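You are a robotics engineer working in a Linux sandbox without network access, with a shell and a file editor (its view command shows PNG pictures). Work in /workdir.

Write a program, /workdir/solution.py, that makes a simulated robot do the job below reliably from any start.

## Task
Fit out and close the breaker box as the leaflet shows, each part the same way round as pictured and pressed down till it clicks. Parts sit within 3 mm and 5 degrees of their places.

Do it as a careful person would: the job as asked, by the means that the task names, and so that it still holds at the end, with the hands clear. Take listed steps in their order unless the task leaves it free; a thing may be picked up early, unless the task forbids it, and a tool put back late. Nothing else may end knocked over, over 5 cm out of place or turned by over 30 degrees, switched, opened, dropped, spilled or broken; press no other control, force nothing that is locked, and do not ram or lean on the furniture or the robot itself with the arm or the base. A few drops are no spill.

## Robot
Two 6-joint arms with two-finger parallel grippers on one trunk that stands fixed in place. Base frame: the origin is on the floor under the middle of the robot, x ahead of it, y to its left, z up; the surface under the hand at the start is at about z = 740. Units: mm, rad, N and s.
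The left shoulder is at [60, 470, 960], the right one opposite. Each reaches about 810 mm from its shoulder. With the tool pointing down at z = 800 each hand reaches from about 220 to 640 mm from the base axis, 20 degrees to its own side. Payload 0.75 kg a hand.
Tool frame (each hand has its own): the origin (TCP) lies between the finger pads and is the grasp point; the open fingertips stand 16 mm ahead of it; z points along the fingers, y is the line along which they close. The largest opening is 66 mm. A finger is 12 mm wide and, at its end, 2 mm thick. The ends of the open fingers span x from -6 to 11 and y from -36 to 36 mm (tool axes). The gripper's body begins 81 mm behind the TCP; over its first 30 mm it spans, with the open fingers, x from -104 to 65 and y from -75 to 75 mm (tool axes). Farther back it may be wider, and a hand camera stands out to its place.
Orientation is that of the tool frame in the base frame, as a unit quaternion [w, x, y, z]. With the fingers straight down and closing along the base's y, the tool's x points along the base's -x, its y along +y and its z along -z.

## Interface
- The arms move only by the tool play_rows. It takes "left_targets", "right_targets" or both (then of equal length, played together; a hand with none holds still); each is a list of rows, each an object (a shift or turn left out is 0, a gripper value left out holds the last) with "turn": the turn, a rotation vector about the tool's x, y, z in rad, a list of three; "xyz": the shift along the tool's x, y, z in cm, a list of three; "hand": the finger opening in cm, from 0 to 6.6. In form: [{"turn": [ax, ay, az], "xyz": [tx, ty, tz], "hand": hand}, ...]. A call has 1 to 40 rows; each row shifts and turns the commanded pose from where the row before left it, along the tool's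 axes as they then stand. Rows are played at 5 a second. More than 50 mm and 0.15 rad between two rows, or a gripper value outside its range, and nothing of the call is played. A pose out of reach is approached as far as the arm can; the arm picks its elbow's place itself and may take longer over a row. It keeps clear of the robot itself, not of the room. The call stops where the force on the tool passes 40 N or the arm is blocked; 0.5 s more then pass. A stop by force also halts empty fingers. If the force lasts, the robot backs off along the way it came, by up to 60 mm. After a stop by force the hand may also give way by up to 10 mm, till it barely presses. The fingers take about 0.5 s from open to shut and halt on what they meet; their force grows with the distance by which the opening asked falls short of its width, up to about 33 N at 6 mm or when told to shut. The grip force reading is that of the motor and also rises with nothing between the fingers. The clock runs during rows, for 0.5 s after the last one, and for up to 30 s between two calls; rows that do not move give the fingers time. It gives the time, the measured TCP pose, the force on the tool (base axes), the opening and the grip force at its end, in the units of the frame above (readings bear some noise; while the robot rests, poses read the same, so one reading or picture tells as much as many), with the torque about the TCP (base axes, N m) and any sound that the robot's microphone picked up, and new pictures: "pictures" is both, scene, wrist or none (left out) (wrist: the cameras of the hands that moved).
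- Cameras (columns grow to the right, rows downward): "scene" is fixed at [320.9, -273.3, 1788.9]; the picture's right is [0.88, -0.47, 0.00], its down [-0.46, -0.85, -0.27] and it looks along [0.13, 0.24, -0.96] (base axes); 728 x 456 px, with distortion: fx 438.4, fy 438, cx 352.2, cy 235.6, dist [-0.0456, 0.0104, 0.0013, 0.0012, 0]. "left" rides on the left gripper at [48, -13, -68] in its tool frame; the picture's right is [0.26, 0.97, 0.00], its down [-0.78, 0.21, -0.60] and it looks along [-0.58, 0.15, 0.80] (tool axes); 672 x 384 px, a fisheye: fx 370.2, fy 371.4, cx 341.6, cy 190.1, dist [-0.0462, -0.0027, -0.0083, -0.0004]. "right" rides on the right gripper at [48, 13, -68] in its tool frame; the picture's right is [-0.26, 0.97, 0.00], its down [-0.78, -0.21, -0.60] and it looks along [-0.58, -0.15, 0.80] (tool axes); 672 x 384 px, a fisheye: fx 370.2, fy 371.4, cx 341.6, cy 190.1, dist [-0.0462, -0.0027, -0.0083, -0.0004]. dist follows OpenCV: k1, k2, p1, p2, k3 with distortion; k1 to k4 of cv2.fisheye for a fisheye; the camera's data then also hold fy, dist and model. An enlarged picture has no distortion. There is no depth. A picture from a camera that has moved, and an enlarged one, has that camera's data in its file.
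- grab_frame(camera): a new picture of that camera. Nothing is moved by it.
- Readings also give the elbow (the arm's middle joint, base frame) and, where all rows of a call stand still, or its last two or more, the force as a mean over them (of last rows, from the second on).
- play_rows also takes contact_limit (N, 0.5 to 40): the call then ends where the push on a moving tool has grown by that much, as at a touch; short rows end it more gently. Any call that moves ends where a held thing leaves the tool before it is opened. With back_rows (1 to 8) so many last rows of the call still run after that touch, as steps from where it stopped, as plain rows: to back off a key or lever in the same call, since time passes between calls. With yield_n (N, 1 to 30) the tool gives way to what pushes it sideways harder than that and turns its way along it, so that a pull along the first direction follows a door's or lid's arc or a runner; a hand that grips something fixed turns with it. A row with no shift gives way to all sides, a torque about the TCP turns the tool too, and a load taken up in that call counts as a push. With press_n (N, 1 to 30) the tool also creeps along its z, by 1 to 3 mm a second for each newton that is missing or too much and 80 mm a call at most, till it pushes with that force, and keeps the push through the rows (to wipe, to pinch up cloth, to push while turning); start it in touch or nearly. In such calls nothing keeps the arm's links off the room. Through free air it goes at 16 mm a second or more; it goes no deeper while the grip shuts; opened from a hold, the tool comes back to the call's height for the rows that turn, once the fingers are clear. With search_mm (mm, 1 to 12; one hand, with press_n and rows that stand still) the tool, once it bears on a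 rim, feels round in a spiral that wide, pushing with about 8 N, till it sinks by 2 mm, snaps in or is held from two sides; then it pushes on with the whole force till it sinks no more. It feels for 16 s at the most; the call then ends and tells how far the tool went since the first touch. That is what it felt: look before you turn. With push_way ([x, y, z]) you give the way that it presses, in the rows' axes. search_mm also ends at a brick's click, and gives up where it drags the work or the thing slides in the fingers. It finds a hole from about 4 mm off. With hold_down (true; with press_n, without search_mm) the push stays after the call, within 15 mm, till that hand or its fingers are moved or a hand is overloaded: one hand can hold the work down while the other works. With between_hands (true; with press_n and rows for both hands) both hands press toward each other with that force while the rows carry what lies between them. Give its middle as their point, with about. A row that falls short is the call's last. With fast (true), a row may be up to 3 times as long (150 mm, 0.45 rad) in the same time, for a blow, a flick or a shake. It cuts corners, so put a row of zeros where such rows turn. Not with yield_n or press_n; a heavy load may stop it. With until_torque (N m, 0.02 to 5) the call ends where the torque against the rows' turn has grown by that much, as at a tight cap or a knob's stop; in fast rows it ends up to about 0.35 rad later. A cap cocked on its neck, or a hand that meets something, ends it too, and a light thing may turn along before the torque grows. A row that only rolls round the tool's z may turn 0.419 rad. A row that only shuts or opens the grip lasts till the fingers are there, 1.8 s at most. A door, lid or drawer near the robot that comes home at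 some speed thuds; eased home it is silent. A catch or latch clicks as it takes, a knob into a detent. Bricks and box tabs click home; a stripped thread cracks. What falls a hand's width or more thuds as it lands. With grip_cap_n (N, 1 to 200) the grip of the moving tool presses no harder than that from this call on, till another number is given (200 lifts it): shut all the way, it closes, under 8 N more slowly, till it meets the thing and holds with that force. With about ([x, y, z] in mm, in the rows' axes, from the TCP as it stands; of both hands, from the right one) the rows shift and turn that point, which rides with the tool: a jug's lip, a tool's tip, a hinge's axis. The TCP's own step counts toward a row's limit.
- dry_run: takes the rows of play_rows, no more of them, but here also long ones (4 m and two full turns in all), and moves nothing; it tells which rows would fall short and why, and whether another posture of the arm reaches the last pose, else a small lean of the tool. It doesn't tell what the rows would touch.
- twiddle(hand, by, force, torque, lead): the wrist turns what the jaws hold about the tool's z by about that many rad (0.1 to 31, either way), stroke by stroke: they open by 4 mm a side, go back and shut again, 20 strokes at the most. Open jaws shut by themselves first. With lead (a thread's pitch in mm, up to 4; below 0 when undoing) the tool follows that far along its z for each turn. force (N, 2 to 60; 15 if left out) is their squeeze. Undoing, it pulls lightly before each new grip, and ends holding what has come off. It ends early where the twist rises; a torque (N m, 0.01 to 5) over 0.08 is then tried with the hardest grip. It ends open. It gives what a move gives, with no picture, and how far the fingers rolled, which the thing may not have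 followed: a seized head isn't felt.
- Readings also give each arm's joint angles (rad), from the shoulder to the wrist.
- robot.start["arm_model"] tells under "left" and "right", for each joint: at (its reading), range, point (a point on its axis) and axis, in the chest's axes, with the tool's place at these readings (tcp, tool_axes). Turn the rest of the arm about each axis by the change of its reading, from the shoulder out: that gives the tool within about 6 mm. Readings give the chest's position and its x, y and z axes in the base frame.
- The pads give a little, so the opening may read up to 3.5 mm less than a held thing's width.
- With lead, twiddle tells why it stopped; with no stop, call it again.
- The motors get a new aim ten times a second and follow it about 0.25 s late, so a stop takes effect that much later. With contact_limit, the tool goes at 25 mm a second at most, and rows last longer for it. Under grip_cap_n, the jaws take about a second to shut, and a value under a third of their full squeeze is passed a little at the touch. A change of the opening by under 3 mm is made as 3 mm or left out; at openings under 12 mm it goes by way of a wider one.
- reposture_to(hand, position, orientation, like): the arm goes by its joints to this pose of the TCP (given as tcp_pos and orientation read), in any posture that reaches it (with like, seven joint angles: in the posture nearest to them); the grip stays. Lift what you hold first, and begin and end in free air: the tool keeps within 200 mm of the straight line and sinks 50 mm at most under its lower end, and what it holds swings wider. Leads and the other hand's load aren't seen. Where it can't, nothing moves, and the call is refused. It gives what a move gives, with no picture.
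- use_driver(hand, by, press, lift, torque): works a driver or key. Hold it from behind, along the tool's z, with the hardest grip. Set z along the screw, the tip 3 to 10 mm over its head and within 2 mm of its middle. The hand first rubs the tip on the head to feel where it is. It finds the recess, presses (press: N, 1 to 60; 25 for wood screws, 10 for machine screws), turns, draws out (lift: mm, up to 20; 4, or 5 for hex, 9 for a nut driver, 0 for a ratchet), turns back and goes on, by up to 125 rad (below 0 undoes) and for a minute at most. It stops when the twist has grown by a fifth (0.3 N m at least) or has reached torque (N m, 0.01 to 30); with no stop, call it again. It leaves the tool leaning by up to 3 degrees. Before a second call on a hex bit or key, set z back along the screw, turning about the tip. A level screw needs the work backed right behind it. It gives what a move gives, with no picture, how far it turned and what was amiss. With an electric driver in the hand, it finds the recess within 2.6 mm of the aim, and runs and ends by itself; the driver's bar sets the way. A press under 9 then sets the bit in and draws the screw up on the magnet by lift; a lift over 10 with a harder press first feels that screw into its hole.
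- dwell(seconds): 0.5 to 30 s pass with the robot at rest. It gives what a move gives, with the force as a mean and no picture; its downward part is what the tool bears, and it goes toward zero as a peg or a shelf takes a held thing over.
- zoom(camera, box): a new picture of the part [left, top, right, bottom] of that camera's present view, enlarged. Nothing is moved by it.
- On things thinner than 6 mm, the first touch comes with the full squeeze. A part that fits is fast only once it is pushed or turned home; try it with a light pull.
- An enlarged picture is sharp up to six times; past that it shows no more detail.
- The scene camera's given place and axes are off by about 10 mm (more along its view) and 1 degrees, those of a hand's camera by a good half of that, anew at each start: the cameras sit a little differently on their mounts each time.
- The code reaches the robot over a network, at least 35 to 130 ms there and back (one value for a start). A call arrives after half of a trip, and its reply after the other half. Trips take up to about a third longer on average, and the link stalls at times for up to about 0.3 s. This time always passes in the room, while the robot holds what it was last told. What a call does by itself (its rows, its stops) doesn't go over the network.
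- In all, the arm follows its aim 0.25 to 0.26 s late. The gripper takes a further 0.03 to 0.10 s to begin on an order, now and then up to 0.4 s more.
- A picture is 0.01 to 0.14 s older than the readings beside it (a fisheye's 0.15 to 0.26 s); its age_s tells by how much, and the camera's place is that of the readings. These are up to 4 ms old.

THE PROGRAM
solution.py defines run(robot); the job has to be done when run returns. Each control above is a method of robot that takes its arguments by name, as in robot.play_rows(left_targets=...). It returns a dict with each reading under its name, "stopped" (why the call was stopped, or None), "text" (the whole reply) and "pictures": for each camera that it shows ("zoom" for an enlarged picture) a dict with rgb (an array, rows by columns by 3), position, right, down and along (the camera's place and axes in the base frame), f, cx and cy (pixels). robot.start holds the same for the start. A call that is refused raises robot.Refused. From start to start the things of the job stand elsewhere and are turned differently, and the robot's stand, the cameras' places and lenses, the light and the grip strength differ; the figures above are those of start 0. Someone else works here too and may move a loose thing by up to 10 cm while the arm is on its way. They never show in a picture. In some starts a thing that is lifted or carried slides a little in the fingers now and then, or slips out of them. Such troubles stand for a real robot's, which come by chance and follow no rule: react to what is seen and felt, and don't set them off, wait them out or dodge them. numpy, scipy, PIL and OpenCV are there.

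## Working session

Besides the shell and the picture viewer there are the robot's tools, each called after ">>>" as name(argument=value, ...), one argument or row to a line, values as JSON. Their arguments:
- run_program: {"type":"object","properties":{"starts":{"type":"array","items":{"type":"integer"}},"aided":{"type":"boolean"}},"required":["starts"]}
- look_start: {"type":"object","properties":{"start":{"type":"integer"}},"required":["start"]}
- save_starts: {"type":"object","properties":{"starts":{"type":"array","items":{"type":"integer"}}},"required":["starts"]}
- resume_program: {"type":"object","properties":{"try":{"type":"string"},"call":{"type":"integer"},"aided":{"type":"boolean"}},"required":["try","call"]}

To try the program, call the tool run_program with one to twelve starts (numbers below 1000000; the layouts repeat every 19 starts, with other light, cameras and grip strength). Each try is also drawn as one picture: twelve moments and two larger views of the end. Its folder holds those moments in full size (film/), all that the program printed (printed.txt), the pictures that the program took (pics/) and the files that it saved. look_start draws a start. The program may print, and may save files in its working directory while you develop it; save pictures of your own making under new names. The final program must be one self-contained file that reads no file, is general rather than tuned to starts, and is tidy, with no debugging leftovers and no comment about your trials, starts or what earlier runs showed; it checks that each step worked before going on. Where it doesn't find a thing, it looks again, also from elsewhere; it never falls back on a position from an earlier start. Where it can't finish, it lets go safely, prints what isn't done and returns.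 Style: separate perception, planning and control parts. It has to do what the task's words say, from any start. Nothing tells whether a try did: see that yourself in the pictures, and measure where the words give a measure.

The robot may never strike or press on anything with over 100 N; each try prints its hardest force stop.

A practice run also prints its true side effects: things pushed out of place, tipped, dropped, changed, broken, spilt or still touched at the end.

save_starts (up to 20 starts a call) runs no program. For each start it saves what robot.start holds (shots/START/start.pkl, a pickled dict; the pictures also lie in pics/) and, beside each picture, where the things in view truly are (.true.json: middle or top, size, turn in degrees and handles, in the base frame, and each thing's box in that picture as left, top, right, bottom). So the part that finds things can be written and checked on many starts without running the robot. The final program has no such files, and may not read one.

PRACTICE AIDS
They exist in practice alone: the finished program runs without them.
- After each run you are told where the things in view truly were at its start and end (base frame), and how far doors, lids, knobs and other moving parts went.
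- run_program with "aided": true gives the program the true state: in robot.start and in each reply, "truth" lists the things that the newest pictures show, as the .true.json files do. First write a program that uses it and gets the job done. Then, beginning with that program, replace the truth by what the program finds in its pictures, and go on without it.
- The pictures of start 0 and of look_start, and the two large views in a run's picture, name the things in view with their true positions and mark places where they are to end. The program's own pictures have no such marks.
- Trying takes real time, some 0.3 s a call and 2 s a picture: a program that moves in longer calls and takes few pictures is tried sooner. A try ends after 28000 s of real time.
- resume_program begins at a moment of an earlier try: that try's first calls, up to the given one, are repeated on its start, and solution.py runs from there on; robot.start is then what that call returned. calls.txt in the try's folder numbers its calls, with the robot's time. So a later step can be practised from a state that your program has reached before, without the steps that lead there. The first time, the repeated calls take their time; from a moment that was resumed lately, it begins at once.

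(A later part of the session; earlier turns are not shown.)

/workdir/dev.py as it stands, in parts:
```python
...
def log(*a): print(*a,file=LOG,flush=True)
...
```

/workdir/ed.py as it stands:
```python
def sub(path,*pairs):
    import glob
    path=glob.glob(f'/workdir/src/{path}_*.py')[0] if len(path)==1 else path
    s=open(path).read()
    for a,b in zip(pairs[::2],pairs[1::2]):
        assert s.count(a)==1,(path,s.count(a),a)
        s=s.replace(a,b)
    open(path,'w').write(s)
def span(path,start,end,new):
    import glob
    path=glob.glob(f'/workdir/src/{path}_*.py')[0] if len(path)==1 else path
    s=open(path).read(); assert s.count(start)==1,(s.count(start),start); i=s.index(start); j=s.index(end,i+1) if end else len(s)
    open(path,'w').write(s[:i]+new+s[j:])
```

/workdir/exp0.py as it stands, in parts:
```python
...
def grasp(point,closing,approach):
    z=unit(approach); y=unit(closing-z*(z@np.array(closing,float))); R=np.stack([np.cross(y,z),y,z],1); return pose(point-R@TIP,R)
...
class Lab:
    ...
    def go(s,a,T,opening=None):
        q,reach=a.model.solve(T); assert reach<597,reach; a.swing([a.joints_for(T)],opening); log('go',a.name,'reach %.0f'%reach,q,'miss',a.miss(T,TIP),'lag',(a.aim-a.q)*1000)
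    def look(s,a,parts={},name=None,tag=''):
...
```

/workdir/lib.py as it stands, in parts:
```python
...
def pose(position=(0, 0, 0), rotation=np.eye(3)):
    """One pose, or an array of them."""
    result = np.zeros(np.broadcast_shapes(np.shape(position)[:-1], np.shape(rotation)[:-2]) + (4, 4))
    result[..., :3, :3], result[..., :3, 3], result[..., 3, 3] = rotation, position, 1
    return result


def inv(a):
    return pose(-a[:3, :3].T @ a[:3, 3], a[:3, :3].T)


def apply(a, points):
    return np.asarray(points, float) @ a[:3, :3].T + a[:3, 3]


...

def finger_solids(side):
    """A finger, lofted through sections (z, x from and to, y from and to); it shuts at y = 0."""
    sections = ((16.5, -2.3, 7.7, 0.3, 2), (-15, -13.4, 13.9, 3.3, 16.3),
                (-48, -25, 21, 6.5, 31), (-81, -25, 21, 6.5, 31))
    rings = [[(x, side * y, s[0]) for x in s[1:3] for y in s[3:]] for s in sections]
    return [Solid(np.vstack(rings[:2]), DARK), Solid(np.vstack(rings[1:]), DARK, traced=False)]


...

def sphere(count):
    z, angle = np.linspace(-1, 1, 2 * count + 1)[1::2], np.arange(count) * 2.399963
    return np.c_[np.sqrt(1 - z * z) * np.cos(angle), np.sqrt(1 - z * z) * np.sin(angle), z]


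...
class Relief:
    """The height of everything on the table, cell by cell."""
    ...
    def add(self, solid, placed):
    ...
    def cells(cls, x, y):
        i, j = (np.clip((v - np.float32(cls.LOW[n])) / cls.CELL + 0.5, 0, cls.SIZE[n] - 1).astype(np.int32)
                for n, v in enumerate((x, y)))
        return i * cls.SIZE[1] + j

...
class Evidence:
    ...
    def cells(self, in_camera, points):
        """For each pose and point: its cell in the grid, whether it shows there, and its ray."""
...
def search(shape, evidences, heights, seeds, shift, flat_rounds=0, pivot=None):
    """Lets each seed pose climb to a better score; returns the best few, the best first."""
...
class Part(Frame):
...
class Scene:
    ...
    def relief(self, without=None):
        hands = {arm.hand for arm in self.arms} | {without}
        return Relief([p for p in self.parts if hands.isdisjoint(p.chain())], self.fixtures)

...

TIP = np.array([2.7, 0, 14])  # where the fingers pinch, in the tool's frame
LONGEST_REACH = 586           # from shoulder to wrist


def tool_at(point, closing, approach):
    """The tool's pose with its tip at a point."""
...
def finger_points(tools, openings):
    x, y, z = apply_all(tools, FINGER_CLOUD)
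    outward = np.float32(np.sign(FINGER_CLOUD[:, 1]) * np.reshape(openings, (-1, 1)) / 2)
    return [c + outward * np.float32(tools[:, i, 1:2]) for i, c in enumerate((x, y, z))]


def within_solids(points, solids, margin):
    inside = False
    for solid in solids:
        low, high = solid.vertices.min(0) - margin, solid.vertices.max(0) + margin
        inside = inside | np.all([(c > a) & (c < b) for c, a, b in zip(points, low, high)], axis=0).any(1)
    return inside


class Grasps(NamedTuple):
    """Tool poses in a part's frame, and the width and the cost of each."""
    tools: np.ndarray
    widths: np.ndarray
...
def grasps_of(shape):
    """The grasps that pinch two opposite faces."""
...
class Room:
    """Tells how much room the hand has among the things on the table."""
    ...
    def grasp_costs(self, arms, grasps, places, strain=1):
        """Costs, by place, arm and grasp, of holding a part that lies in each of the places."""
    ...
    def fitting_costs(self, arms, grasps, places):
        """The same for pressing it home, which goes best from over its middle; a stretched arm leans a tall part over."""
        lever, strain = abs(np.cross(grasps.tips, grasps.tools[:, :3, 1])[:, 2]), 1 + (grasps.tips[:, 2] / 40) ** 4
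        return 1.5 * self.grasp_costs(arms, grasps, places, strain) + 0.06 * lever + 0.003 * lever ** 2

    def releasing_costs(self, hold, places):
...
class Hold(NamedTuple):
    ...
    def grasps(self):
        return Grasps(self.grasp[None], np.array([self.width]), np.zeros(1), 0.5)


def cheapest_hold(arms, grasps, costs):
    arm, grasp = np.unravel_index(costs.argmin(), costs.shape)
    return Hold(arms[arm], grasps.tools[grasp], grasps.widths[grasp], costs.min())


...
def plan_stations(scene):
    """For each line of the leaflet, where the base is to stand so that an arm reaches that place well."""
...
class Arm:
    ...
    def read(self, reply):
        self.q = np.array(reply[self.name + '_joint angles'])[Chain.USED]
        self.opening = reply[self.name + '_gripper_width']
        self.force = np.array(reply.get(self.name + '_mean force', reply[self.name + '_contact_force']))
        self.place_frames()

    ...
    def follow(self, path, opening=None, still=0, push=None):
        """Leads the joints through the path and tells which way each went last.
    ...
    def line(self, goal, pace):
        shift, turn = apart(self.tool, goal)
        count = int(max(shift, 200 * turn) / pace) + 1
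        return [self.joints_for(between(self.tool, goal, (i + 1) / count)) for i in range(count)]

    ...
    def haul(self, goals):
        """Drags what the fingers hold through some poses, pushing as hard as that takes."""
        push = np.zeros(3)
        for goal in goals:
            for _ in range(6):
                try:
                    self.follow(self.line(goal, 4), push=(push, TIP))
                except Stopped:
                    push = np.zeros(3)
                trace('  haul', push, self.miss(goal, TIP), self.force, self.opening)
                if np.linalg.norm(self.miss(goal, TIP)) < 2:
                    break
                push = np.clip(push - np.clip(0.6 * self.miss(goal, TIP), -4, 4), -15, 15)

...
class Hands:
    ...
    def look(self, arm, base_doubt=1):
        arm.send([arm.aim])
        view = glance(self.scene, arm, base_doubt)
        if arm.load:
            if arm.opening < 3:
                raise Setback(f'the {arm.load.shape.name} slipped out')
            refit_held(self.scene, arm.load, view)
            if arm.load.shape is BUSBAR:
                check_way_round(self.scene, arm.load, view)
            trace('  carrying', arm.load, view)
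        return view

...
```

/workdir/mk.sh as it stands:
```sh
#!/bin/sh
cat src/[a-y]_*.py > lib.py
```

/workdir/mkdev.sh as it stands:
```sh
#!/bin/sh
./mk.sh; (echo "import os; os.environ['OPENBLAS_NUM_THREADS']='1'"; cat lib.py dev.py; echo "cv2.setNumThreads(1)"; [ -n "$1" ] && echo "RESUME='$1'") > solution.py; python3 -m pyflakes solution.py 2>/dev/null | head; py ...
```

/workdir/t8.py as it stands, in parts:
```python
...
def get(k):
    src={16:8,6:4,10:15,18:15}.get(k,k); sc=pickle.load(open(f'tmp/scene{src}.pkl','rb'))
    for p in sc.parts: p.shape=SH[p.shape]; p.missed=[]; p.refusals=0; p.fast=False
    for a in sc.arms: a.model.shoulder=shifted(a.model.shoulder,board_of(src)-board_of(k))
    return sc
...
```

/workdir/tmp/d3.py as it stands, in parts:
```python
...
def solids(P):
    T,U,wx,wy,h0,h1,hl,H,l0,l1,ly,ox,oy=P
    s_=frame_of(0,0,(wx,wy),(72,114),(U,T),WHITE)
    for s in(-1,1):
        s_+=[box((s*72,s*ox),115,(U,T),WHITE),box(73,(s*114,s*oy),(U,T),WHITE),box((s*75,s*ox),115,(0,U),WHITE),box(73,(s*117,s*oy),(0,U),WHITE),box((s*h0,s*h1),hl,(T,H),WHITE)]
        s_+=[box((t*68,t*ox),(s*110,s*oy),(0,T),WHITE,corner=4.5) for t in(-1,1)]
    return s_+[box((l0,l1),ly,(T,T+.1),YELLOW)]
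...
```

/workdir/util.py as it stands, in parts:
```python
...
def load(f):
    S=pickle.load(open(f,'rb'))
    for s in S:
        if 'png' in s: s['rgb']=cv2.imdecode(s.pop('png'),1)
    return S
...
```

```bash
cd /workdir && cat t9.py; cat tmp/ins.py; cat lg.sh; cat tmp/views.py; ls runs | tail -25
```

```text
from t8 import *
def desc(T): 
    return 'l%d'%round(np.arccos(-T[2,2])/DEG)
for k in [int(a) for a in sys.argv[1:]] or RUNS:
    sc=get(k); t=time.process_time(); S=plan_stations(sc); out=[]
    for (sh,g),st in S.items():
        if st is not sc.base.local and apart(st,sc.base.local)[0]>5: out.append('[%d]'%round(55-st[0,3]))
        for _ in range(6):
            tr=st is not sc.base.local and plan_clearing(sc,st,{l:S[l] for l in LEAFLET[LEAFLET.index((sh,g)):]})
            if not tr: break
            p=tr.part; out.append('clear:'+p.shape.name[:3]+'%.0f'%tr.cost); done=False
            while not done: p.local,done=tr.put(tr.take(p.world))
        sc.base.local=st
        c=[(Transfer(Room(sc.relief(p)),sc.arms,p,st@pose(g)@sh.twins,True),p) for p in sc.loose(sh)]
        tr,p=min(c,key=lambda c:c[0].take(c[1].world).cost); s=sh.name[:3]+':'
        for i in range(5):
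            h=tr.take(p.world)
            if not np.isfinite(h.cost):
                s+='NUDGE'
                try: plan_nudge(sc,tr); p.local=plan_nudge.outcome; continue
                except Setback: s+='FAIL'; break
            if i==0: s+='%.0f'%h.cost
            place,done=tr.put(h); s+=h.arm.name[0].upper()+('(%s>%s w%d)'%(desc(p.world@h.grasp),desc(place@h.grasp),round(h.width)) if len(sys.argv)>1 else ''); p.local=place
            if done: break
        out.append(s); p.parent=sc.base; p.local=pose(g)
    print(k,'%.0fs'%(time.process_time()-t),*out)
import re,glob,sys,collections
import numpy as np
num=lambda s:[float(x) for x in re.findall(r'-?\d+\.?\d*',s)]
rows=[]
for f in sorted(sum([glob.glob(f'runs/{r}_*/log.txt') for r in sys.argv[2:]],[])):
    name=None;cur=None
    for l in open(f):
        w=l.split()
        if '=====' in l: name=' '.join(w[6:]); cur=None
        elif 'put True' in l: cur=dict(f=f[5:-8],n=w[0],name=name,ev=[],reach=0); rows.append(cur)
        elif cur is None: continue
        elif 'SETBACK' in l: cur['ev'].append('SB'); cur=None
        elif w[1]=='travel':
            if not cur['reach']: cur['reach']=float(w[-1]); cur['arm']=w[2][0]
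            else: cur['ev'].append('T')
        elif w[1]=='lined': cur['ev'].append('L')
        elif w[1]=='lower': cur['low']=num(l.split('[')[1])
        elif w[1]=='wiggle':
            m=num(l.split('[')[1])
            if w[2]=='0' and 'low' in cur: cur['ev'].append('(%.1f,%.1f,%.0f)'%tuple(cur.pop('low')))
            cur['ev'].append('w%.0f'%m[2])
        elif w[1]=='press':
            if 'low' in cur: cur['ev'].append('(%.1f,%.1f,%.0f)'%tuple(cur.pop('low')))
            if cur['ev'][-1] in('*','o*'): cur['ev'].append(w[2][:2]+'[%.1f,%.1f,%.1f]'%tuple(num(l.split('[')[1])))
            else: cur['ev'].append('p')
        elif 'heard' in l: cur['ev'].append('o'*('pop' in l)+'*'*('snap' in l))
for r in rows:
    if re.search(sys.argv[1],r['name']) and r['reach']: print(r['f'].replace('_start','/'),r['n'],r['name'][:3],r['arm'],int(r['reach']),''.join(r['ev']))
#!/bin/sh
# lg.sh run from to [grep -v pattern]
awk -v a=$2 -v b=$3 '{n=($1=="!!")?$2:$1} n+0>=a && n+0<=b' runs/$1/log.txt | grep -vE "${4:-XXXX}|stops so far" | sed -E 's/ +/ /g; s/\[ /[/g; s/ \]/]/g; s/\.([] ])/\1/g' | cut -c1-150
from lib import *
import pickle,json,glob,os,re
from PIL import Image
np.set_printoptions(precision=2,suppress=True,linewidth=170)
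def pics(run):
    calls=[i+1 for i,l in enumerate(open(f'runs/{run}/calls.txt')) if 'zoom' in l]
    fs=sorted(glob.glob(f'runs/{run}/pics/*_zoom.png'),key=lambda f:int(os.path.basename(f).split('_')[0]))
    return dict(zip(calls,fs))
def picture(f):
    j=json.load(open(f[:-3]+'json')); j['rgb']=np.array(Image.open(f).convert('RGB')); return j
SH={s.name:s for s in LARGEST_FIRST}
def restore(run,n,P=None):
    d=pickle.load(open(f'runs/{run}/s{n:04d}.pkl','rb')); P=P or pics(run)
    cam=Camera(d['cam']); cam.tint=d['tint']; v=View(picture(P[n]),cam)
    parts=[Part(SH[a],b) for a,b,c in d['parts']]
    bodies=[Frame(pose(),None,board_solids())]+parts+[Frame(t@pose(Y*s*o/2),None,finger_solids(s)) for t,o,_ in d['arms'] for s in(-1,1)]
    return v,bodies,parts,d
import lib,sys,time
class U(pickle.Unpickler):
    def find_class(s,m,n):
        if n=='Spy' or 'Refused' in n: return type('Spy',(Exception,) if n!='Spy' else (),{})
        if n=='shape_named': return SH.get
        if m.startswith('<') or m in('solution','__main__'): return getattr(lib,n)
        return super().find_class(m,n)
def job(run,n): return U(open(f'runs/{run}/job{n}.pkl','rb')).load()
027_start97
027_start98
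027_start99
028_start101
028_start105
028_start108
028_start112
028_start114
028_start118
028_start120
028_start121
028_start126
028_start128
028_start97
029_start115
029_start117
029_start119
029_start122
029_start123
029_start125
029_start129
029_start130
029_start132
029_start133
029_start145
```

```bash
cd /workdir && python3 tmp/ins.py "breaker|switch" "02[89]" | awk '{ if (length($6)>38) print }' | cut -c1-200; python3 tmp/ins.py "breaker|switch" "02[89]" | wc -l; cat t8.py | head -40; cat dev.py | head -120
```

```text
028/101 409 ora l 551 LL(1.5,-1.4,9)w9w3w2pp*18[-0.9,-0.9,1.3]
028/101 564 gre l 548 LL(-0.7,-2.4,3)w4w2ppppp*30[0.5,-0.2,1.2]oT(2.7,-0.9,0)p*13[-1.0,-0.1,-1.9]
028/108 742 gre l 538 LL(-0.0,-1.8,4)w4w1pppppo*30[-1.1,0.7,0.5]*
028/112 700 ora l 545 LL(1.1,-2.0,2)w2o*10[-0.1,-0.7,1.6]ppppp*
028/112 739 bla l 554 LL(0.3,-1.4,3)w3w2pp*18[-1.1,0.0,1.4]o*
028/112 926 gre l 572 LL(-0.9,-2.5,3)w3w1ppppp*30[-1.5,-1.4,-0.1]o*
028/114 589 bla l 562 LL(-0.4,-4.8,4)w4w3w3ppppppL(-0.5,-3.4,8)w8w7w7w6w6w5L(1.0,-2.2,8)w6w3pppppppL(1.0,-3.8,9)w8w9w7w5(-1.2,-2.1,0)ppppppppSB
028/118 460 bla l 536 LL(0.3,-1.8,10)w6(0.9,-1.4,3)p*14[0.7,-0.5,0.6]
028/120 418 ora l 550 LL(0.8,-1.9,10)w10w6(0.0,-0.7,2)ppp*22[-0.1,0.1,0.6]
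028/120 490 bla l 548 LL(0.9,-1.0,10)w8(-0.5,-0.8,2)pp*18[0.1,-0.4,0.7]
028/120 530 gre l 541 LL(0.2,-3.5,1)ppppppL(-0.7,-3.5,1)ppp*22[0.6,-2.5,0.1]
028/120 591 gre l 547 LL(-0.3,-2.4,2)w3ppo*18[-0.6,-0.8,0.3]ppp*
028/121 360 ora r 532 LL(-0.4,-1.8,2)pppo*22[0.3,-1.7,-0.2]*26[0.3,-1.7,-0.2]
028/128 520 saf r 528 LL(0.4,-0.6,2)ppo*18[1.1,-0.2,0.7]*22[1.6,-0.4,0.5]
029/115 491 mai l 532 LL(-0.9,-1.8,3)w3w3w4w3pppp*26[-2.4,-0.5,0.6]
029/115 589 saf l 566 LL(1.1,-1.3,2)pppo*22[0.2,-0.4,0.2]*26[-0.3,-0.4,-0.0]
029/115 628 ora l 563 LL(-1.0,-2.1,3)w1ppo*18[-0.1,-1.0,0.1]ppp*
029/115 674 bla l 569 LL(-0.7,-3.4,11)w11w12w11w9w6w5L(-2.2,-4.4,8)w5(0.5,-1.3,2)pop*18[0.3,0.1,-1.3]pppT(1.7,-0.6,-2)ppppppp(2.7,0.5,-1)pppppppT(1.9,-0.4,-1)pppppppT(1.2,-0.1,-2)pppppppT(1.4,-0.5,-3)
029/117 699 bla r 540 LL(2.1,-1.5,6)w2ppo*18[0.5,-1.6,0.2]o*22[0.6,-0.5,0.6]*26[0.7,-1.0,-0.2]
029/122 770 ora l 549 LL(0.4,-1.4,2)w2pppo*22[1.0,-0.6,1.3]opp*
029/122 873 bla l 550 LL(-1.0,-5.7,13)w13w12w2p*14[-2.9,-2.3,0.8]
029/123 835 ora l 568 LL(1.1,-1.1,7)w7w6w4w2ppppppL(0.2,-1.6,3)w2pp*18[0.0,0.2,1.3]
029/129 499 ora l 544 LL(1.3,-1.0,2)w3ppppp*30[0.4,0.0,0.4]o*
029/129 537 bla l 557 LL(0.9,-0.8,2)w3ow3ppp*22[-0.1,-0.4,1.9]
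029/129 604 bla l 543 LL(-0.7,-4.7,8)w8w7w6w6w6w6L(-0.5,-4.1,6)w7w5ow1p*14[-2.3,-2.3,0.4]opppp*T(1.4,-2.0,-1)ppppppp(1.0,-1.7,-2)ppppppp(3.5,-0.4,-1)pp*17[-0.8,-0.3,-1.2]
029/130 900 bla l 571 LL(1.8,-2.9,5)w6w6w5w2p*14[-0.9,0.6,1.3]
029/130 966 bla l 554 LL(-0.5,-4.7,12)w13w2p*14[-2.0,0.7,0.8]
029/130 1038 gre l 559 LL(1.5,-4.0,4)w4w1ppp*22[-1.3,1.5,-0.0]
029/130 1078 gre l 571 LL(-0.4,-2.9,2)w2pp*18[-0.3,-1.1,1.6]o*
029/132 875 gre r 532 LL(-0.2,0.1,2)ppo*18[0.6,0.5,0.9]*22[0.6,-0.3,0.4]
029/133 711 bla l 543 LL(0.4,-3.0,4)w3pppp*26[-0.5,-1.4,1.2]o*
151
from t4 import *
SH={s.name:s for s in LARGEST_FIRST}
def get(k):
    src={16:8,6:4,10:15,18:15}.get(k,k); sc=pickle.load(open(f'tmp/scene{src}.pkl','rb'))
    for p in sc.parts: p.shape=SH[p.shape]; p.missed=[]; p.refusals=0; p.fast=False
    for a in sc.arms: a.model.shoulder=shifted(a.model.shoulder,board_of(src)-board_of(k))
    return sc
if __name__=='__main__':
  print([len(grasps_of(s)[0]) for s in LARGEST_FIRST]); seen=set()
  for k in range(19):
    if BOARDS[k] in seen: continue
    seen.add(BOARDS[k])
    for s in (0,40,75,130):
        sc=get(k); sc.parts=[sc.base]; sc.base.local=drawn_out(s) if s<100 else shifted(NEST,[-s,0,6]); out=[]; worst=0
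        for sh,g in LEAFLET:
            room=Room(sc.relief()); c=room.fitting_costs(sc.arms,sh,sc.base.world@pose(g)@sh.twins).min((0,2)); out.append('/'.join('%.0f'%v if v<99 else '-' for v in c)); worst=max(worst,c.min())
            p=Part(sh,pose(g)); p.parent=sc.base; sc.parts.append(p)
        print(BOARDS[k],'%3d'%s,*out)
        if worst<6: break
# development harness: logs calls, keeps pictures
import pickle, time, os, sys, copyreg, traceback, resource
np.set_printoptions(precision=1,suppress=True,linewidth=200,legacy='1.25')
LOG=open('log.txt','w'); DEV={}; TIMES={}; T0=time.time()
def log(*a): print(*a,file=LOG,flush=True)
class Spy:
    KNOWN=('tcp_pos','orientation','contact_force','mean force','moment','gripper_width','grasp_force','joint angles','elbow','chest','joints allow','stops so far')
    def __init__(s,robot): s.r=robot; s.start=robot.start; s.Refused=robot.Refused; s.n=0; s.truth=robot.start.get('truth'); s.last=robot.start; s.b=s.truth and ([np.array(t['centre'])-((0,0,0) if 'board' in t['name'] else (55,0,19)) for t in s.truth if 'breaker box' in t['name']]+[np.array(t['centre'])-(-65,280,35) for t in s.truth if 'orange' in t['name']]+[np.zeros(3)])[0]
    def __getstate__(s): return dict(n=s.n,truth=s.truth,b=s.b)
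    def __setstate__(s,d): s.__dict__.update(d)
    def __getattr__(s,k):
        if k.startswith('_') or k=='r': raise AttributeError(k)
        def f(**kw):
            t=time.time(); r=getattr(s.r,k)(**kw); s.n+=1; TIMES[k]=TIMES.get(k,0)+np.array([1,time.time()-t])
            if r.get('truth'): s.truth=r['truth']
            if k not in('zoom','grab_frame'):
                s.last=r; odd=[l for l in r['text'].split('\n')[1:] if not any(w in l.split(':')[0] for w in s.KNOWN)]
                if odd or r['stopped']: log('   !!',s.n,odd,r['stopped'])
            if os.path.exists('STOP') or os.path.exists('/workdir/STOP'): raise SystemError('stopped by hand')
            return r
        return f
def overlay(view,bodies,traced=None,spacing=5,flip=True):
    im=view.rgb.copy(); o=view.outline(bodies,traced or bodies,spacing)
    if len(o):
        for p in view.pixels(o.in_camera()): cv2.circle(im,(int(round(p[0]*16)),int(round(p[1]*16))),10,(255,0,255),-1,cv2.LINE_AA,4)
    return im[::-1,::-1] if flip else im
def shape_named(n): return [s for s in LARGEST_FIRST if s.name==n][0]
def picklable():
    import types; m=types.ModuleType(__name__); m.__dict__.update(globals()); sys.modules[__name__]=m; copyreg.pickle(Shape,lambda s:(shape_named,(s.name,)))
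def fmt(a):
    R=DEV['robot']
    if isinstance(a,(float,np.floating)): return f'{a:.2f}'
    if isinstance(a,Part):
        s=f'<{a.shape.name[:7]} {a.middle.round(0)} t{np.arccos(np.clip(a.world[2,2],-1,1))/DEG:.0f}'; T=[t for t in R.truth or [] if a.shape.name.split()[0] in t['name']]
        if T:
            t=min(T,key=lambda t:np.linalg.norm(t['centre']-R.b-a.middle)); s+=f"/{t['tilt']:.0f} err {a.middle-t['centre']+R.b}"
            if t['tilt']<20: s+=' dy%.0f'%((np.arctan2(a.world[1,0],a.world[0,0])/DEG-t['yaw'])%180-90)
        return s+'>'
    if isinstance(a,View):
        sc=DEV['job'].scene; cv2.imwrite(f'v{R.n:04d}.jpg',overlay(a,sc.bodies())[...,::-1])
        pickle.dump(dict(cam=a.camera.world,tint=a.camera.tint,parts=[(p.shape.name,p.world,p.parent is not None) for p in sc.parts],arms=[(m.tool,m.opening,m.camera is a.camera) for m in sc.arms]),open(f's{R.n:04d}.pkl','wb')); return f'v{R.n}'
    if isinstance(a,Job):
        pickle.dump(a,open(f'job{R.n}.pkl','wb')); return f"t={R.last['t']:.0f} real={time.time()-T0:.0f} cpu={time.process_time():.0f} mem={resource.getrusage(0).ru_maxrss//1024}"
    if isinstance(a,tuple): return ' '.join(map(fmt,a))
    return str(a)
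def trace(*a):
    if not str(a[0]).startswith('lead'): log(DEV['robot'].n,*map(fmt,a))
RESUME=None
JL=open('joints.txt','w'); real_send=Arm.send
def send(s,aims,opening=None,still=0):
    q0,a0=s.q,s.aim
    try: real_send(s,aims,opening,still)
    finally: print(s.robot.n,s.side,sys._getframe(2).f_code.co_name,len(aims),still,int(s.load is not None),*['%.4f'%v for v in np.r_[q0,a0,s.aim,s.q,s.force]],file=JL,flush=True)
Arm.send=send
real_run=run; real_init=Job.__init__
def init(s,robot): DEV['job']=s; real_init(s,robot)
Job.__init__=init
def run(robot):
    picklable()
    try:
        if RESUME:
            job=DEV['job']=pickle.load(open('/workdir/runs/'+RESUME,'rb')); R=DEV['robot']=job.robot; R.r=robot; R.last=R.start=robot.start; R.Refused=robot.Refused
            job.work(); job.tidy_up()
        else:
            R=DEV['robot']=Spy(robot); real_run(R)
    except Exception: log(traceback.format_exc()); print('CRASH')
    log('END',TIMES)
```

```bash
cd /workdir && ./mk.sh && cat > tmp/mg.py <<'E'
exec(open('tmp/views.py').read())
# actual tool orientation at insertion of modules, from joints log
import collections
num=lambda s:[float(x) for x in re.findall(r'-?\d+\.?\d*',s)]
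rows=[]
for f in sorted(glob.glob('runs/02[5789]_*/log.txt')):
    run=f[5:-8]; name=None; cur=None
    for l in open(f):
        w=l.split()
        if '=====' in l: name=' '.join(w[6:]); cur=None
        elif 'put True' in l: cur=dict(run=run,name=name,n=None,w=0,L=0,pop=0,T=0); rows.append(cur)
        elif cur is None: continue
        elif 'SETBACK' in l: cur['L']+=5; cur=None
        elif w[1]=='carrying': cur['last']=int(w[-1][1:])
        elif w[1]=='lined':
            cur['L']+=1
            if cur['L']<=2: cur['n']=cur.get('last')
        elif w[1]=='wiggle': cur['w']+=1
        elif w[1]=='travel':
            cur['T']+=1
            if cur['T']==1: cur['reach']=float(w[-1])
        elif 'heard' in l: cur['pop']+=l.count('pop')
out=[]
for r in rows:
    if re.search('breaker|switch',r['name']) and r['n']:
        try: d=pickle.load(open(f"runs/{r['run']}/s{r['n']:04d}.pkl",'rb'))
        except Exception: continue
        i=[a[2] for a in d['arms']].index(True); t,o,_=d['arms'][i]
        out.append((r['name'][:3],'lr'[i],round(o),round(float(t[0,2]),1),round(float(t[1,2]),1),r['w'],r['L'],r['pop'],r.get('reach',0),r['run'][-3:]))
g=collections.defaultdict(list)
for o in out: g[(o[1],10*round(o[2]/10) if o[2]<30 else 35 if o[2]<40 else 45,round(o[3]*5)/5,round(o[4]*5)/5)].append(o)
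for k in sorted(g):
    v=g[k]; print(k,len(v),'wig %.1f'%np.mean([o[5] for o in v]),'retry %.2f'%np.mean([o[6]>2 for o in v]),'pop %.2f'%np.mean([o[7] for o in v]),'reach %.0f'%np.mean([o[8] for o in v]),collections.Counter(o[0] for o in v).most_common(4))
E
python3 - < tmp/mg.py
```

```text
('l', 35, 0.2, 0.0) 5 wig 0.2 retry 0.00 pop 0.00 reach 523 [('mai', 5)]
('l', 35, 0.4, 0.0) 20 wig 0.8 retry 0.00 pop 0.00 reach 535 [('mai', 20)]
('l', 35, 0.6, 0.0) 4 wig 0.8 retry 0.00 pop 0.00 reach 530 [('mai', 4)]
('l', 35, 0.8, 0.0) 3 wig 0.7 retry 0.00 pop 0.00 reach 535 [('mai', 3)]
('l', 45, 0.0, -0.8) 34 wig 1.3 retry 0.09 pop 0.38 reach 551 [('bla', 19), ('saf', 11), ('ora', 2), ('gre', 2)]
('l', 45, 0.0, -0.6) 72 wig 1.5 retry 0.08 pop 0.43 reach 557 [('ora', 26), ('gre', 24), ('bla', 19), ('saf', 3)]
('l', 45, 0.0, -0.4) 40 wig 0.5 retry 0.03 pop 0.10 reach 546 [('saf', 17), ('bla', 14), ('ora', 7), ('gre', 1)]
('l', 45, 0.0, -0.2) 4 wig 0.2 retry 0.00 pop 0.00 reach 538 [('mai', 2), ('saf', 2)]
('r', 20, 0.8, 0.0) 1 wig 0.0 retry 0.00 pop 0.00 reach 259 [('bla', 1)]
('r', 45, 0.0, 0.2) 2 wig 0.5 retry 0.00 pop 0.00 reach 537 [('gre', 2)]
('r', 45, 0.0, 0.4) 9 wig 0.7 retry 0.00 pop 0.22 reach 536 [('bla', 5), ('ora', 2), ('gre', 2)]
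('r', 45, 0.0, 0.6) 11 wig 0.2 retry 0.00 pop 0.09 reach 530 [('gre', 9), ('saf', 2)]
('r', 45, 0.0, 0.8) 78 wig 0.7 retry 0.00 pop 0.24 reach 531 [('gre', 40), ('bla', 25), ('mai', 5), ('saf', 5)]
('r', 45, 0.4, -0.4) 1 wig 0.0 retry 0.00 pop 0.00 reach 438 [('bla', 1)]
```

```bash
cd /workdir && cat >> tmp/mg.py <<'E'
print()
g=collections.defaultdict(list)
for r in rows:
    if re.search('breaker|safety',r['name']) and r['n']:
        try: d=pickle.load(open(f"runs/{r['run']}/s{r['n']:04d}.pkl",'rb'))
        except Exception: continue
        i=[a[2] for a in d['arms']].index(True); t,o,_=d['arms'][i]
        if i: continue
        tip=apply(t,TIP)
        p=min((b for a,b,c in d['parts'] if a==r['name']),key=lambda b:np.linalg.norm(apply(b,[0,0,51])-tip))
        loc=inv(p)@t
        edge=np.array([(x,0,z) for z in np.arange(-20,16.6,0.5) for x in (np.interp(z,(-15,16.5),(-13.4,-2.3)),np.interp(z,(-15,16.5),(13.9,7.7)))])
        e=apply(loc,edge); w=SH[r['name']].high[1]; e=e[e[:,1]>w]
        ov=64-e[:,2].min() if len(e) else -9
        g[int(np.clip(ov//3*3,-3,15))].append((r['w'],r['L'],r['pop'],r['reach'],*apply(loc,TIP)[1:],t[1,2]))
for k in sorted(g):
    v=np.array(g[k]); print(k,len(v),'wig %.1f retry %.2f pop %.2f reach %.0f'%(v[:,0].mean(),(v[:,1]>2).mean(),v[:,2].mean(),v[:,3].mean()),v[:,4:].mean(0))
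E
python3 - < tmp/mg.py | tail -9
```

```text
('r', 45, 0.4, -0.4) 1 wig 0.0 retry 0.00 pop 0.00 reach 438 [('bla', 1)]

-3 13 wig 0.3 retry 0.00 pop 0.00 reach 542 [-0.41 54.43 -0.42]
0 12 wig 0.2 retry 0.00 pop 0.00 reach 545 [-0.83 57.36 -0.65]
3 23 wig 1.3 retry 0.09 pop 0.22 reach 554 [ 0.2  56.51 -0.59]
6 42 wig 1.1 retry 0.07 pop 0.52 reach 551 [ 0.66 56.62 -0.63]
9 14 wig 2.9 retry 0.14 pop 0.29 reach 550 [ 0.52 52.76 -0.53]
12 29 wig 0.2 retry 0.00 pop 0.31 reach 560 [ 0.27 50.93 -0.64]
15 14 wig 3.1 retry 0.21 pop 0.57 reach 560 [ 0.76 50.69 -0.75]
```

```bash
cd /workdir && cat > tmp/st.py <<'E'
from t8 import *
import lib
lib.trace=lambda *a:None
seen=set()
for k in range(19):
    if BOARDS[k] in seen: continue
    seen.add(BOARDS[k])
    sc=get(k); S=plan_stations(sc); out=[]
    sc.parts=[sc.base]
    for (sh,g),st in S.items():
        sc.base.local=st
        G=grasps_of(sh); c=Room(sc.relief()).fitting_costs(sc.arms,G,st@pose(g)[None])[0]; h=cheapest_hold(sc.arms,G,c)
        tip=apply(h.grasp,TIP)
        out.append('%d'%round(55-st[0,3])+(h.arm.name[0]+'(%.0f,%.0f,%.1f|%.1f)'%(tip[1],tip[2],h.grasp[1,2],h.cost) if 'breaker' in sh.name or 'safety' in sh.name or 'plate' in sh.name else ''))
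        p=Part(sh,pose(g)); p.parent=sc.base; sc.parts.append(p)
    print(k,BOARDS[k],*out)
E
python3 - < tmp/st.py | tee tmp/st_before.txt
```

```text
Traceback (most recent call last):
  File "<stdin>", line 1, in <module>
  File "/workdir/t8.py", line 1, in <module>
    from t4 import *
  File "/workdir/t4.py", line 4, in <module>
    L=open('tmp/t4_%s.log'%sys.argv[1],'w')
                           ~~~~~~~~^^^
IndexError: list index out of range
```

```bash
cd /workdir && python3 - 0 < tmp/st.py | tee tmp/st_before.txt
```

```text
0 (490, -30) 0 0 70 70 70 70r(0,51,0.8|0.9) 70r(0,51,0.8|0.8) 70r(0,51,0.8|0.8) 0r(0,51,0.9|1.5) 0r(0,51,0.9|1.1) 0r(0,51,0.8|0.9) 0 0 0r(0,10,0.5|1.9) 0r(0,10,0.5|1.7)
1 (540, 20) 0 0 70 70 70 70l(0,58,-0.8|1.7) 70l(0,58,-0.9|2.2) 70l(0,58,-0.9|2.9) 70r(0,51,0.9|3.0) 70r(0,51,0.9|1.8) 70r(0,51,0.9|1.2) 70 70 70r(0,10,0.5|3.0) 70r(0,10,0.5|2.4)
2 (440, -30) 0 0 0 0 0 0r(0,51,0.9|1.1) 0r(0,51,0.8|0.8) 0r(0,51,0.8|0.8) 0r(0,51,0.8|0.8) 0r(0,51,0.8|0.8) 0r(0,51,0.8|0.8) 0 0 0r(0,10,0.2|1.2) 0r(-4,10,0.2|1.1)
4 (440, 70) 0 0 0 0 0 0l(0,51,-0.3|0.4) 0l(0,58,-0.5|1.3) 0l(0,58,-0.5|1.3) 0l(0,58,-0.5|1.5) 0r(0,51,0.9|1.4) 0r(0,51,0.9|1.0) 0 0 0r(0,10,0.5|2.7) 0r(0,10,0.5|2.1)
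7 (440, -80) 0 0 0 0 0 0r(0,51,0.6|0.7) 0r(0,51,0.8|0.8) 0r(0,51,0.8|0.8) 0r(-4,51,0.3|0.8) 0r(-4,51,0.3|0.8) 0r(-4,51,0.2|0.6) 0 0 0r(0,10,0.2|0.7) 0r(-4,10,0.2|1.0)
8 (540, 70) 0 0 110 110 110 110l(0,51,-0.3|0.4) 110l(0,58,-0.5|1.3) 110l(0,58,-0.5|1.3) 110l(0,58,-0.5|1.6) 110r(0,51,0.9|1.3) 110r(0,51,0.9|1.0) 110 110 110r(0,10,0.5|2.9) 110r(0,10,0.5|2.3)
10 (490, 20) 0 0 40 40 40 40l(0,58,-0.6|1.3) 40l(0,51,-0.8|1.8) 40r(0,51,0.9|1.8) 40r(0,51,0.9|1.1) 40r(0,51,0.8|1.0) 40r(0,51,0.8|0.8) 40 40 40r(0,10,0.5|1.9) 40r(0,10,0.5|1.6)
12 (540, -30) 0 0 110 70 70 70l(0,51,-0.9|2.8) 70r(0,51,0.9|1.9) 70r(0,51,0.9|1.3) 70r(0,51,0.9|1.0) 70r(0,51,0.8|0.8) 70r(0,51,0.8|0.8) 70 70 70r(0,10,0.5|1.6) 70r(0,10,0.5|1.5)
13 (490, 70) 0 0 0 70 70 70l(0,51,-0.2|0.5) 70l(0,57,-0.3|1.2) 70l(0,58,-0.5|1.4) 70l(0,58,-0.5|1.4) 70r(0,51,0.9|1.0) 70r(0,51,0.8|0.9) 70 70 70r(0,10,0.5|2.3) 70r(0,10,0.5|1.9)
16 (590, 70) 0 110 110 145 110 110l(0,51,-0.6|1.3) 110l(0,51,-0.8|1.8) 110l(0,51,-0.8|2.1) 110l(0,51,-0.8|2.7) 145l(0,51,-0.6|2.0) 145r(0,51,0.9|1.4) 110 110 110r(0,10,0.8|5.4) 110r(0,10,0.8|4.7)
```

```bash
cd /workdir && cat > tmp/e.py <<'E'
from ed import *
sub('g','''        return 1.5 * self.grasp_costs(arms, grasps, places, strain) + 0.06 * lever + 0.003 * lever ** 2
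''','''        costs = 1.5 * self.grasp_costs(arms, grasps, places, strain) + 0.06 * lever + 0.003 * lever ** 2
        for row, place in zip(costs, places):
            some = np.isfinite(row).any(0)
            row[:, some] += 0.15 * self.straddle(place @ grasps.tools[some], grasps.widths[some])
        return costs

    def straddle(self, tools, widths):
        """How far the shut fingers reach down alongside a neighbour, on whose edge they may catch."""
        x, y, z = finger_points(tools, widths - 6)
        return np.maximum(self.relief.heights.ravel()[Relief.cells(x, y)] - z, 0).max(1)
''')
E
python3 - < tmp/e.py && ./mk.sh && python3 - 0 < tmp/st.py | tee tmp/st_after.txt; grep -n "class Relief" -A45 src/*.py | cut -d- -f3- | head -70
```

```text
0 (490, -30) 0 0 70 70 70 70r(0,51,0.8|0.9) 70r(0,51,0.8|0.8) 70r(0,51,0.8|0.8) 0r(0,51,0.9|1.5) 0r(0,51,0.9|1.1) 0r(0,51,0.8|0.9) 0 0 0r(0,10,0.5|1.9) 0r(0,10,0.5|1.7)
1 (540, 20) 0 0 70 70 70 70l(-10,58,-0.8|2.4) 70l(0,58,-0.9|3.7) 70l(0,58,-0.9|4.4) 70r(0,51,0.9|3.0) 70r(0,51,0.9|1.8) 70r(0,51,0.9|1.2) 70 70 70r(0,10,0.5|3.0) 70r(0,10,0.5|2.4)
2 (440, -30) 0 0 0 0 0 0r(0,51,0.9|1.1) 0r(0,51,0.8|0.8) 0r(0,51,0.8|0.8) 0r(0,51,0.8|0.8) 0r(0,51,0.8|0.8) 0r(0,51,0.8|0.8) 0 0 0r(0,10,0.2|1.2) 0r(-4,10,0.2|1.1)
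4 (440, 70) 0 0 0 0 0 0l(0,51,-0.3|0.4) 0l(-4,58,-0.5|1.5) 0l(-4,58,-0.5|1.5) 0l(-4,58,-0.5|1.9) 0r(0,51,0.9|1.4) 0r(0,51,0.9|1.0) 0 0 0r(0,10,0.5|2.7) 0r(0,10,0.5|2.1)
7 (440, -80) 0 0 0 0 0 0r(0,51,0.6|0.7) 0r(0,51,0.8|0.8) 0r(0,51,0.8|0.8) 0r(-4,51,0.3|0.8) 0r(-4,51,0.3|0.8) 0r(-4,51,0.2|0.6) 0 0 0r(0,10,0.2|0.7) 0r(-4,10,0.2|1.0)
8 (540, 70) 0 0 110 110 110 110l(0,51,-0.3|0.4) 110l(-4,58,-0.5|1.5) 110l(-4,58,-0.5|1.5) 110l(-4,58,-0.5|2.0) 110r(0,51,0.9|1.3) 110r(0,51,0.9|1.0) 110 110 110r(0,10,0.5|2.9) 110r(0,10,0.5|2.3)
10 (490, 20) 0 0 70 70 70 70l(0,51,-0.5|1.0) 70r(0,51,0.9|1.2) 70r(0,51,0.8|0.9) 70r(0,51,0.8|0.9) 70r(0,51,0.8|0.8) 70r(0,51,0.8|0.8) 70 70 70r(0,10,0.5|1.3) 70r(0,10,0.5|1.4)
12 (540, -30) 0 0 110 110 110 110r(0,51,0.9|1.1) 70r(0,51,0.9|1.9) 70r(0,51,0.9|1.3) 70r(0,51,0.9|1.0) 70r(0,51,0.8|0.8) 70r(0,51,0.8|0.8) 70 70 70r(0,10,0.5|1.6) 70r(0,10,0.5|1.5)
13 (490, 70) 0 0 0 70 70 70l(0,51,-0.2|0.5) 70l(-4,57,-0.3|1.4) 70l(-4,58,-0.5|1.5) 70r(0,51,0.9|1.5) 70r(0,51,0.9|1.0) 70r(0,51,0.8|0.9) 70 70 70r(0,10,0.5|2.3) 70r(0,10,0.5|1.9)
16 (590, 70) 0 110 110 145 110 110l(0,58,-0.6|1.4) 110l(0,58,-0.8|3.2) 110l(0,58,-0.8|3.5) 145l(-4,58,-0.6|2.2) 145r(0,57,0.9|2.5) 145r(0,51,0.9|1.4) 110 110 110r(0,10,0.8|5.4) 110r(0,10,0.8|4.7)
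src/e_search.py:7:class Relief:
    """The height of everything on the table, cell by cell."""

    CELL, LOW, SIZE = 1.5, np.array([-420, -660]), (560, 880)

    def __init__(self, bodies, heights=None):
        self.heights = np.full(self.SIZE, -8, np.float32) if heights is None else heights.copy()
        for body in bodies:
            placed = body.world
            for solid in body.solids:
                self.add(solid, placed)

    def add(self, solid, placed):
        cells = (apply(placed, solid.vertices)[:, :2] - self.LOW) / self.CELL
        (i, j), (k, m) = np.clip(np.ceil([cells.min(0), cells.max(0)]), 0, self.SIZE).astype(int)
        normals = solid.planes[:, :3] @ placed[:3, :3].T
        x, y = self.LOW[0] + self.CELL * np.arange(i, k)[:, None], self.LOW[1] + self.CELL * np.arange(j, m)
        top, bottom = 1e4, -1e4
        for (a, b, c), d in zip(normals, solid.planes[:, 3] - normals @ placed[:3, 3]):
            z = -(a * x + b * y + d) / (c + 1e-9)
            top, bottom = (np.minimum(top, z), bottom) if c > -1e-9 else (top, np.maximum(bottom, z))
        np.maximum(self.heights[i:k, j:m], np.where(top >= bottom, top, -8), out=self.heights[i:k, j:m])

    @classmethod
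    def cells(cls, x, y):
        i, j = (np.clip((v - np.float32(cls.LOW[n])) / cls.CELL + 0.5, 0, cls.SIZE[n] - 1).astype(np.int32)
                for n, v in enumerate((x, y)))
        return i * cls.SIZE[1] + j

    @classmethod
    def places(cls):
        return cls.LOW + cls.CELL * np.indices(cls.SIZE, np.float32).transpose(1, 2, 0)

    def widened(self, by):
        return cv2.dilate(self.heights, disc(by / self.CELL))

    def without_ridges(self):
        return cv2.morphologyEx(self.heights, cv2.MORPH_OPEN, disc(2))


def disc(radius):
    offsets = np.arange(-int(radius), int(radius) + 1)
    return np.uint8(np.hypot(offsets[:, None], offsets) <= radius + 0.3)


def near_board(points):
```

```bash
cd /workdir && for r in runs/02[89]_*; do awk -v r=${r#runs/} '/=====.*nest/{f=1} f&&/haul|!!/{print r, $0}' $r/log.txt | sed -E 's/ +/ /g; s/\[ /[/g; s/ \]/]/g' | cut -c1-130 > tmp/h.txt; if grep -q '!!' tmp/h.txt; then grep -B1 -A1 '!!' tmp/h.txt | head -6; echo; fi; done | head -70
```

```text
028_start105 !! 848 ['stopped in row 10 (left hand): the force on the tool passed its limit at 40 N (the readings are from after t
028_start105 848 haul [0. 0. 0.] [-25.3 -0.3 2.9] [7.5 -5.5 4.1] 7.50

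028_start108 !! 1057 ['stopped in row 15 (left hand): the force on the tool passed its limit at 40 N (the readings are from after 
028_start108 1057 haul [0. 0. 0.] [-22.5 -0.7 4.1] [15.4 -11.9 -1.2] 7.60

028_start112 !! 1141 ['stopped in row 18 (left hand): the force on the tool passed its limit at 40 N (the readings are from after 
028_start112 1141 haul [0. 0. 0.] [-7.9 -0.7 3.3] [19.9 -10.7 -1.2] 7.40

028_start126 !! 1405 ['stopped in row 17 (right hand): the force on the tool passed its limit at 40 N (the readings are from after
028_start126 1405 haul [0. 0. 0.] [-8.1 0.9 2.2] [15.8 9.6 -1.2] 7.40

029_start119 !! 954 ['stopped in row 18 (left hand): the force on the tool passed its limit at 40 N (the readings are from after t
029_start119 954 haul [0. 0. 0.] [-12.3 -0.4 0.7] [16.9 -10.5 -3.4] 7.60

029_start123 !! 1396 ['stopped in row 15 (left hand): the force on the tool passed its limit at 40 N (the readings are from after 
029_start123 1396 haul [0. 0. 0.] [-26. 0.4 0.1] [16.9 -9.9 -2.6] 7.50

029_start129 !! 1128 ['stopped in row 8 (left hand): the force on the tool passed its limit at 40 N (the readings are from after t
029_start129 1128 haul [0. 0. 0.] [-19.2 -0.5 -0.8] [15.9 -13.6 1.1] 7.60

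029_start132 !! 1166 ['stopped in row 9 (left hand): the force on the tool passed its limit at 40 N (the readings are from after t
029_start132 1166 haul [0. 0. 0.] [-29.2 -1.5 1.1] [8.6 -5.7 4.4] 7.60

029_start145 !! 1201 ['stopped in row 14 (right hand): the force on the tool passed its limit at 40 N (the readings are from after
029_start145 1201 haul [0. 0. 0.] [-20.7 -0.3 0.3] [16.5 10.4 -1.9] 7.80
```

```bash
cd /workdir && grep -n "within_solids\|TIP\b\|Setback\|leaning_tool\|finger_points\|NEST\b" src/[a-f]*.py | cut -c1-160; cat src/a_geometry.py | head -40
```

```text
src/b_models.py:287:NEST = pose([55, 0, 0])
src/f_scene.py:15:        self.base = Part(BASE, NEST)
src/f_scene.py:271:        poses = (pose(TIP + steps * (X + Z), swings) @ pose(-TIP) @ seeds).reshape(-1, 4, 4)
src/f_scene.py:274:        carry, part.local = adjoint(inv(start) @ pose(TIP)), start
src/f_scene.py:279:        if not results or within_solids(apply_all(inv(part.local)[None], TIP[None]), shape.solids, 4).any():
"""Fits out and closes the breaker box.

Sections: geometry, models, kinematics, perception, planning, control, the job.
Lengths are in mm.  Unless said otherwise, poses are 4x4 matrices in the board's frame:
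origin in the middle of its top, x away from the robot, y to the left, z up.
"""
import contextlib
import functools
import itertools
from typing import NamedTuple

import cv2
import numpy as np
from scipy.linalg import block_diag
from scipy.ndimage import maximum_filter1d
from scipy.spatial import ConvexHull, KDTree
from scipy.spatial.transform import Rotation

# ======================================================================================
# Geometry
# ======================================================================================

DEG = np.pi / 180
X, Y, Z = np.eye(3)


def unit(v):
    v = np.asarray(v, float)
    return v / (np.linalg.norm(v, axis=-1, keepdims=True) + 1e-12)


def skew(v):
    return np.array([[0, -v[2], v[1]], [v[2], 0, -v[0]], [-v[1], v[0], 0]], float)


def rot(vector):
    """Rotation matrix of a rotation vector."""
    return cv2.Rodrigues(np.asarray(vector, float))[0]
```

```bash
cd /workdir && cat > tmp/e.py <<'E'
from ed import *
sub('g','''TIP = np.array([2.7, 0, 14])  # where the fingers pinch, in the tool's frame
LONGEST_REACH = 586           # from shoulder to wrist
''','''LONGEST_REACH = 586  # from shoulder to wrist
''','''def within_solids(points, solids, margin):
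    inside = False
    for solid in solids:
        low, high = solid.vertices.min(0) - margin, solid.vertices.max(0) + margin
        inside = inside | np.all([(c > a) & (c < b) for c, a, b in zip(points, low, high)], axis=0).any(1)
    return inside


''','')
sub('b','''def finger_solids(side):
''','''TIP = np.array([2.7, 0, 14])  # where the fingers pinch, in the tool's frame


def finger_solids(side):
''','''def sphere(count):
''','''def within_solids(points, solids, margin):
    """For each set of points: whether any lies in the box round one of the solids."""
    inside = False
    for solid in solids:
        low, high = solid.vertices.min(0) - margin, solid.vertices.max(0) + margin
        inside = inside | np.all([(c > a) & (c < b) for c, a, b in zip(points, low, high)], axis=0).any(1)
    return inside


def sphere(count):
''')
sub('h','self.follow(self.line(goal, 4), push=(push, TIP))','self.follow(self.line(goal, 2.5), push=(push, TIP))')
E
python3 - < tmp/e.py && ./mkdev.sh && cp -r src bak/src030 && python3 t9.py 0 1 10 12 16 | cut -c1-700; df -h /workdir | tail -1
```

```text
0 30s cab:1R(l39>l40 w14) cab:5R(l50>l40 w34)R(l10>l10 w14) [70] clear:bus10 neu:8R(l20>l20 w12)L(l40>l37 w52) ear:1R(l30>l27 w52) mai:11L(l42>l50 w38)R(l0>l0 w45)R(l20>l70 w45) saf:10L(l50>l50 w38)R(l30>l60 w45) ora:4L(l40>l40 w45) bla:6L(l50>l50 w18)R(l50>l50 w45) [0] bla:6L(l8>l10 w18)R(l60>l60 w45) gre:4R(l60>l60 w45) gre:5L(l8>l10 w18)R(l50>l50 w45) bus:5R(l0>l0 w18)R(l40>l40 w18) cov:2R(l40>l40 w8) bla:2R(l34>l30 w50) bla:2R(l29>l30 w50)
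1 29s cab:5R(l31>l30 w34)L(l30>l30 w14) cab:6R(l46>l40 w34)R(l30>l30 w14) [70] neu:7R(l0>l0 w12)L(l40>l37 w52) ear:7R(l0>l0 w52)R(l50>l47 w52) mai:1L(l29>l27 w36) saf:17L(l10>l10 w38)L(l40>l50 w45)L(l10>l10 w36)L(l50>l50 w45) ora:8L(l40>l40 w45) bla:10L(l30>l60 w45)R(l30>l60 w45) bla:8L(l30>l60 w45)R(l30>l60 w45) gre:7L(l39>l40 w18)R(l60>l60 w45) gre:7L(l40>l50 w45)R(l40>l50 w45) bus:2L(l53>l47 w18) cov:2R(l50>l50 w8) bla:4R(l34>l30 w50) bla:3R(l24>l30 w50)
10 24s cab:3R(l2>l0 w34)L(l20>l20 w14) cab:5R(l41>l40 w34)R(l20>l20 w14) [70] neu:6R(l0>l0 w12)L(l30>l27 w52) ear:3R(l41>l47 w52) mai:11L(l31>l40 w38)R(l40>l50 w45)L(l40>l37 w36) saf:1L(l30>l30 w45) ora:2L(l30>l30 w45) bla:3L(l40>l40 w45) bla:6L(l30>l30 w45) gre:5L(l39>l40 w18)R(l50>l50 w45) gre:5L(l41>l40 w18)R(l30>l30 w45) bus:2L(l32>l27 w18) cov:1R(l31>l30 w8) bla:2R(l27>l30 w50) bla:2R(l31>l30 w50)
12 36s cab:7R(l50>l40 w34)L(l30>l30 w14) cab:6R(l40>l50 w34)R(l20>l20 w14) [110] clear:neu4 clear:bus2 neu:5L(l40>l37 w52) ear:2R(l30>l27 w52) mai:NUDGEL(l41>l40 w45)L(l30>l27 w36) saf:24L(l32>l40 w38)L(l10>l10 w38)L(l30>l60 w45)L(l10>l10 w36)L(l40>l40 w45) [70] ora:8L(l49>l50 w18)R(l60>l60 w45) bla:7L(l47>l50 w18)R(l60>l60 w45) bla:9L(l2>l0 w18)R(l40>l40 w18)R(l50>l50 w45) gre:6L(l49>l50 w18)R(l50>l50 w45) gre:6L(l49>l50 w18)R(l50>l50 w45) bus:2R(l40>l47 w18) cov:2R(l30>l30 w8) bla:2R(l28>l30 w50) bla:2R(l34>l30 w50)
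16 36s cab:6R(l51>l40 w34)L(l30>l30 w14) [110] clear:neu5 clear:bus6 cab:7R(l1>l60 w34)R(l30>l30 w14) neu:3L(l30>l27 w52) [145] clear:ear11 ear:4L(l50>l47 w52) [110] mai:20L(l40>l40 w45)L(l0>l0 w45)L(l40>l50 w45)L(l20>l17 w36) saf:NUDGEL(l54>l60 w38)R(l0>l0 w38)R(l50>l40 w45)L(l50>l50 w45) ora:4L(l40>l40 w45) bla:6L(l40>l40 w45) [145] bla:4L(l30>l30 w45) gre:4L(l39>l40 w45) gre:6L(l40>l40 w45) [110] bus:3L(l20>l67 w18) cov:4R(l60>l60 w8) bla:6R(l47>l50 w50) bla:7R(l21>l70 w50)
/dev/vda        252G   23G   59G  29% /
```

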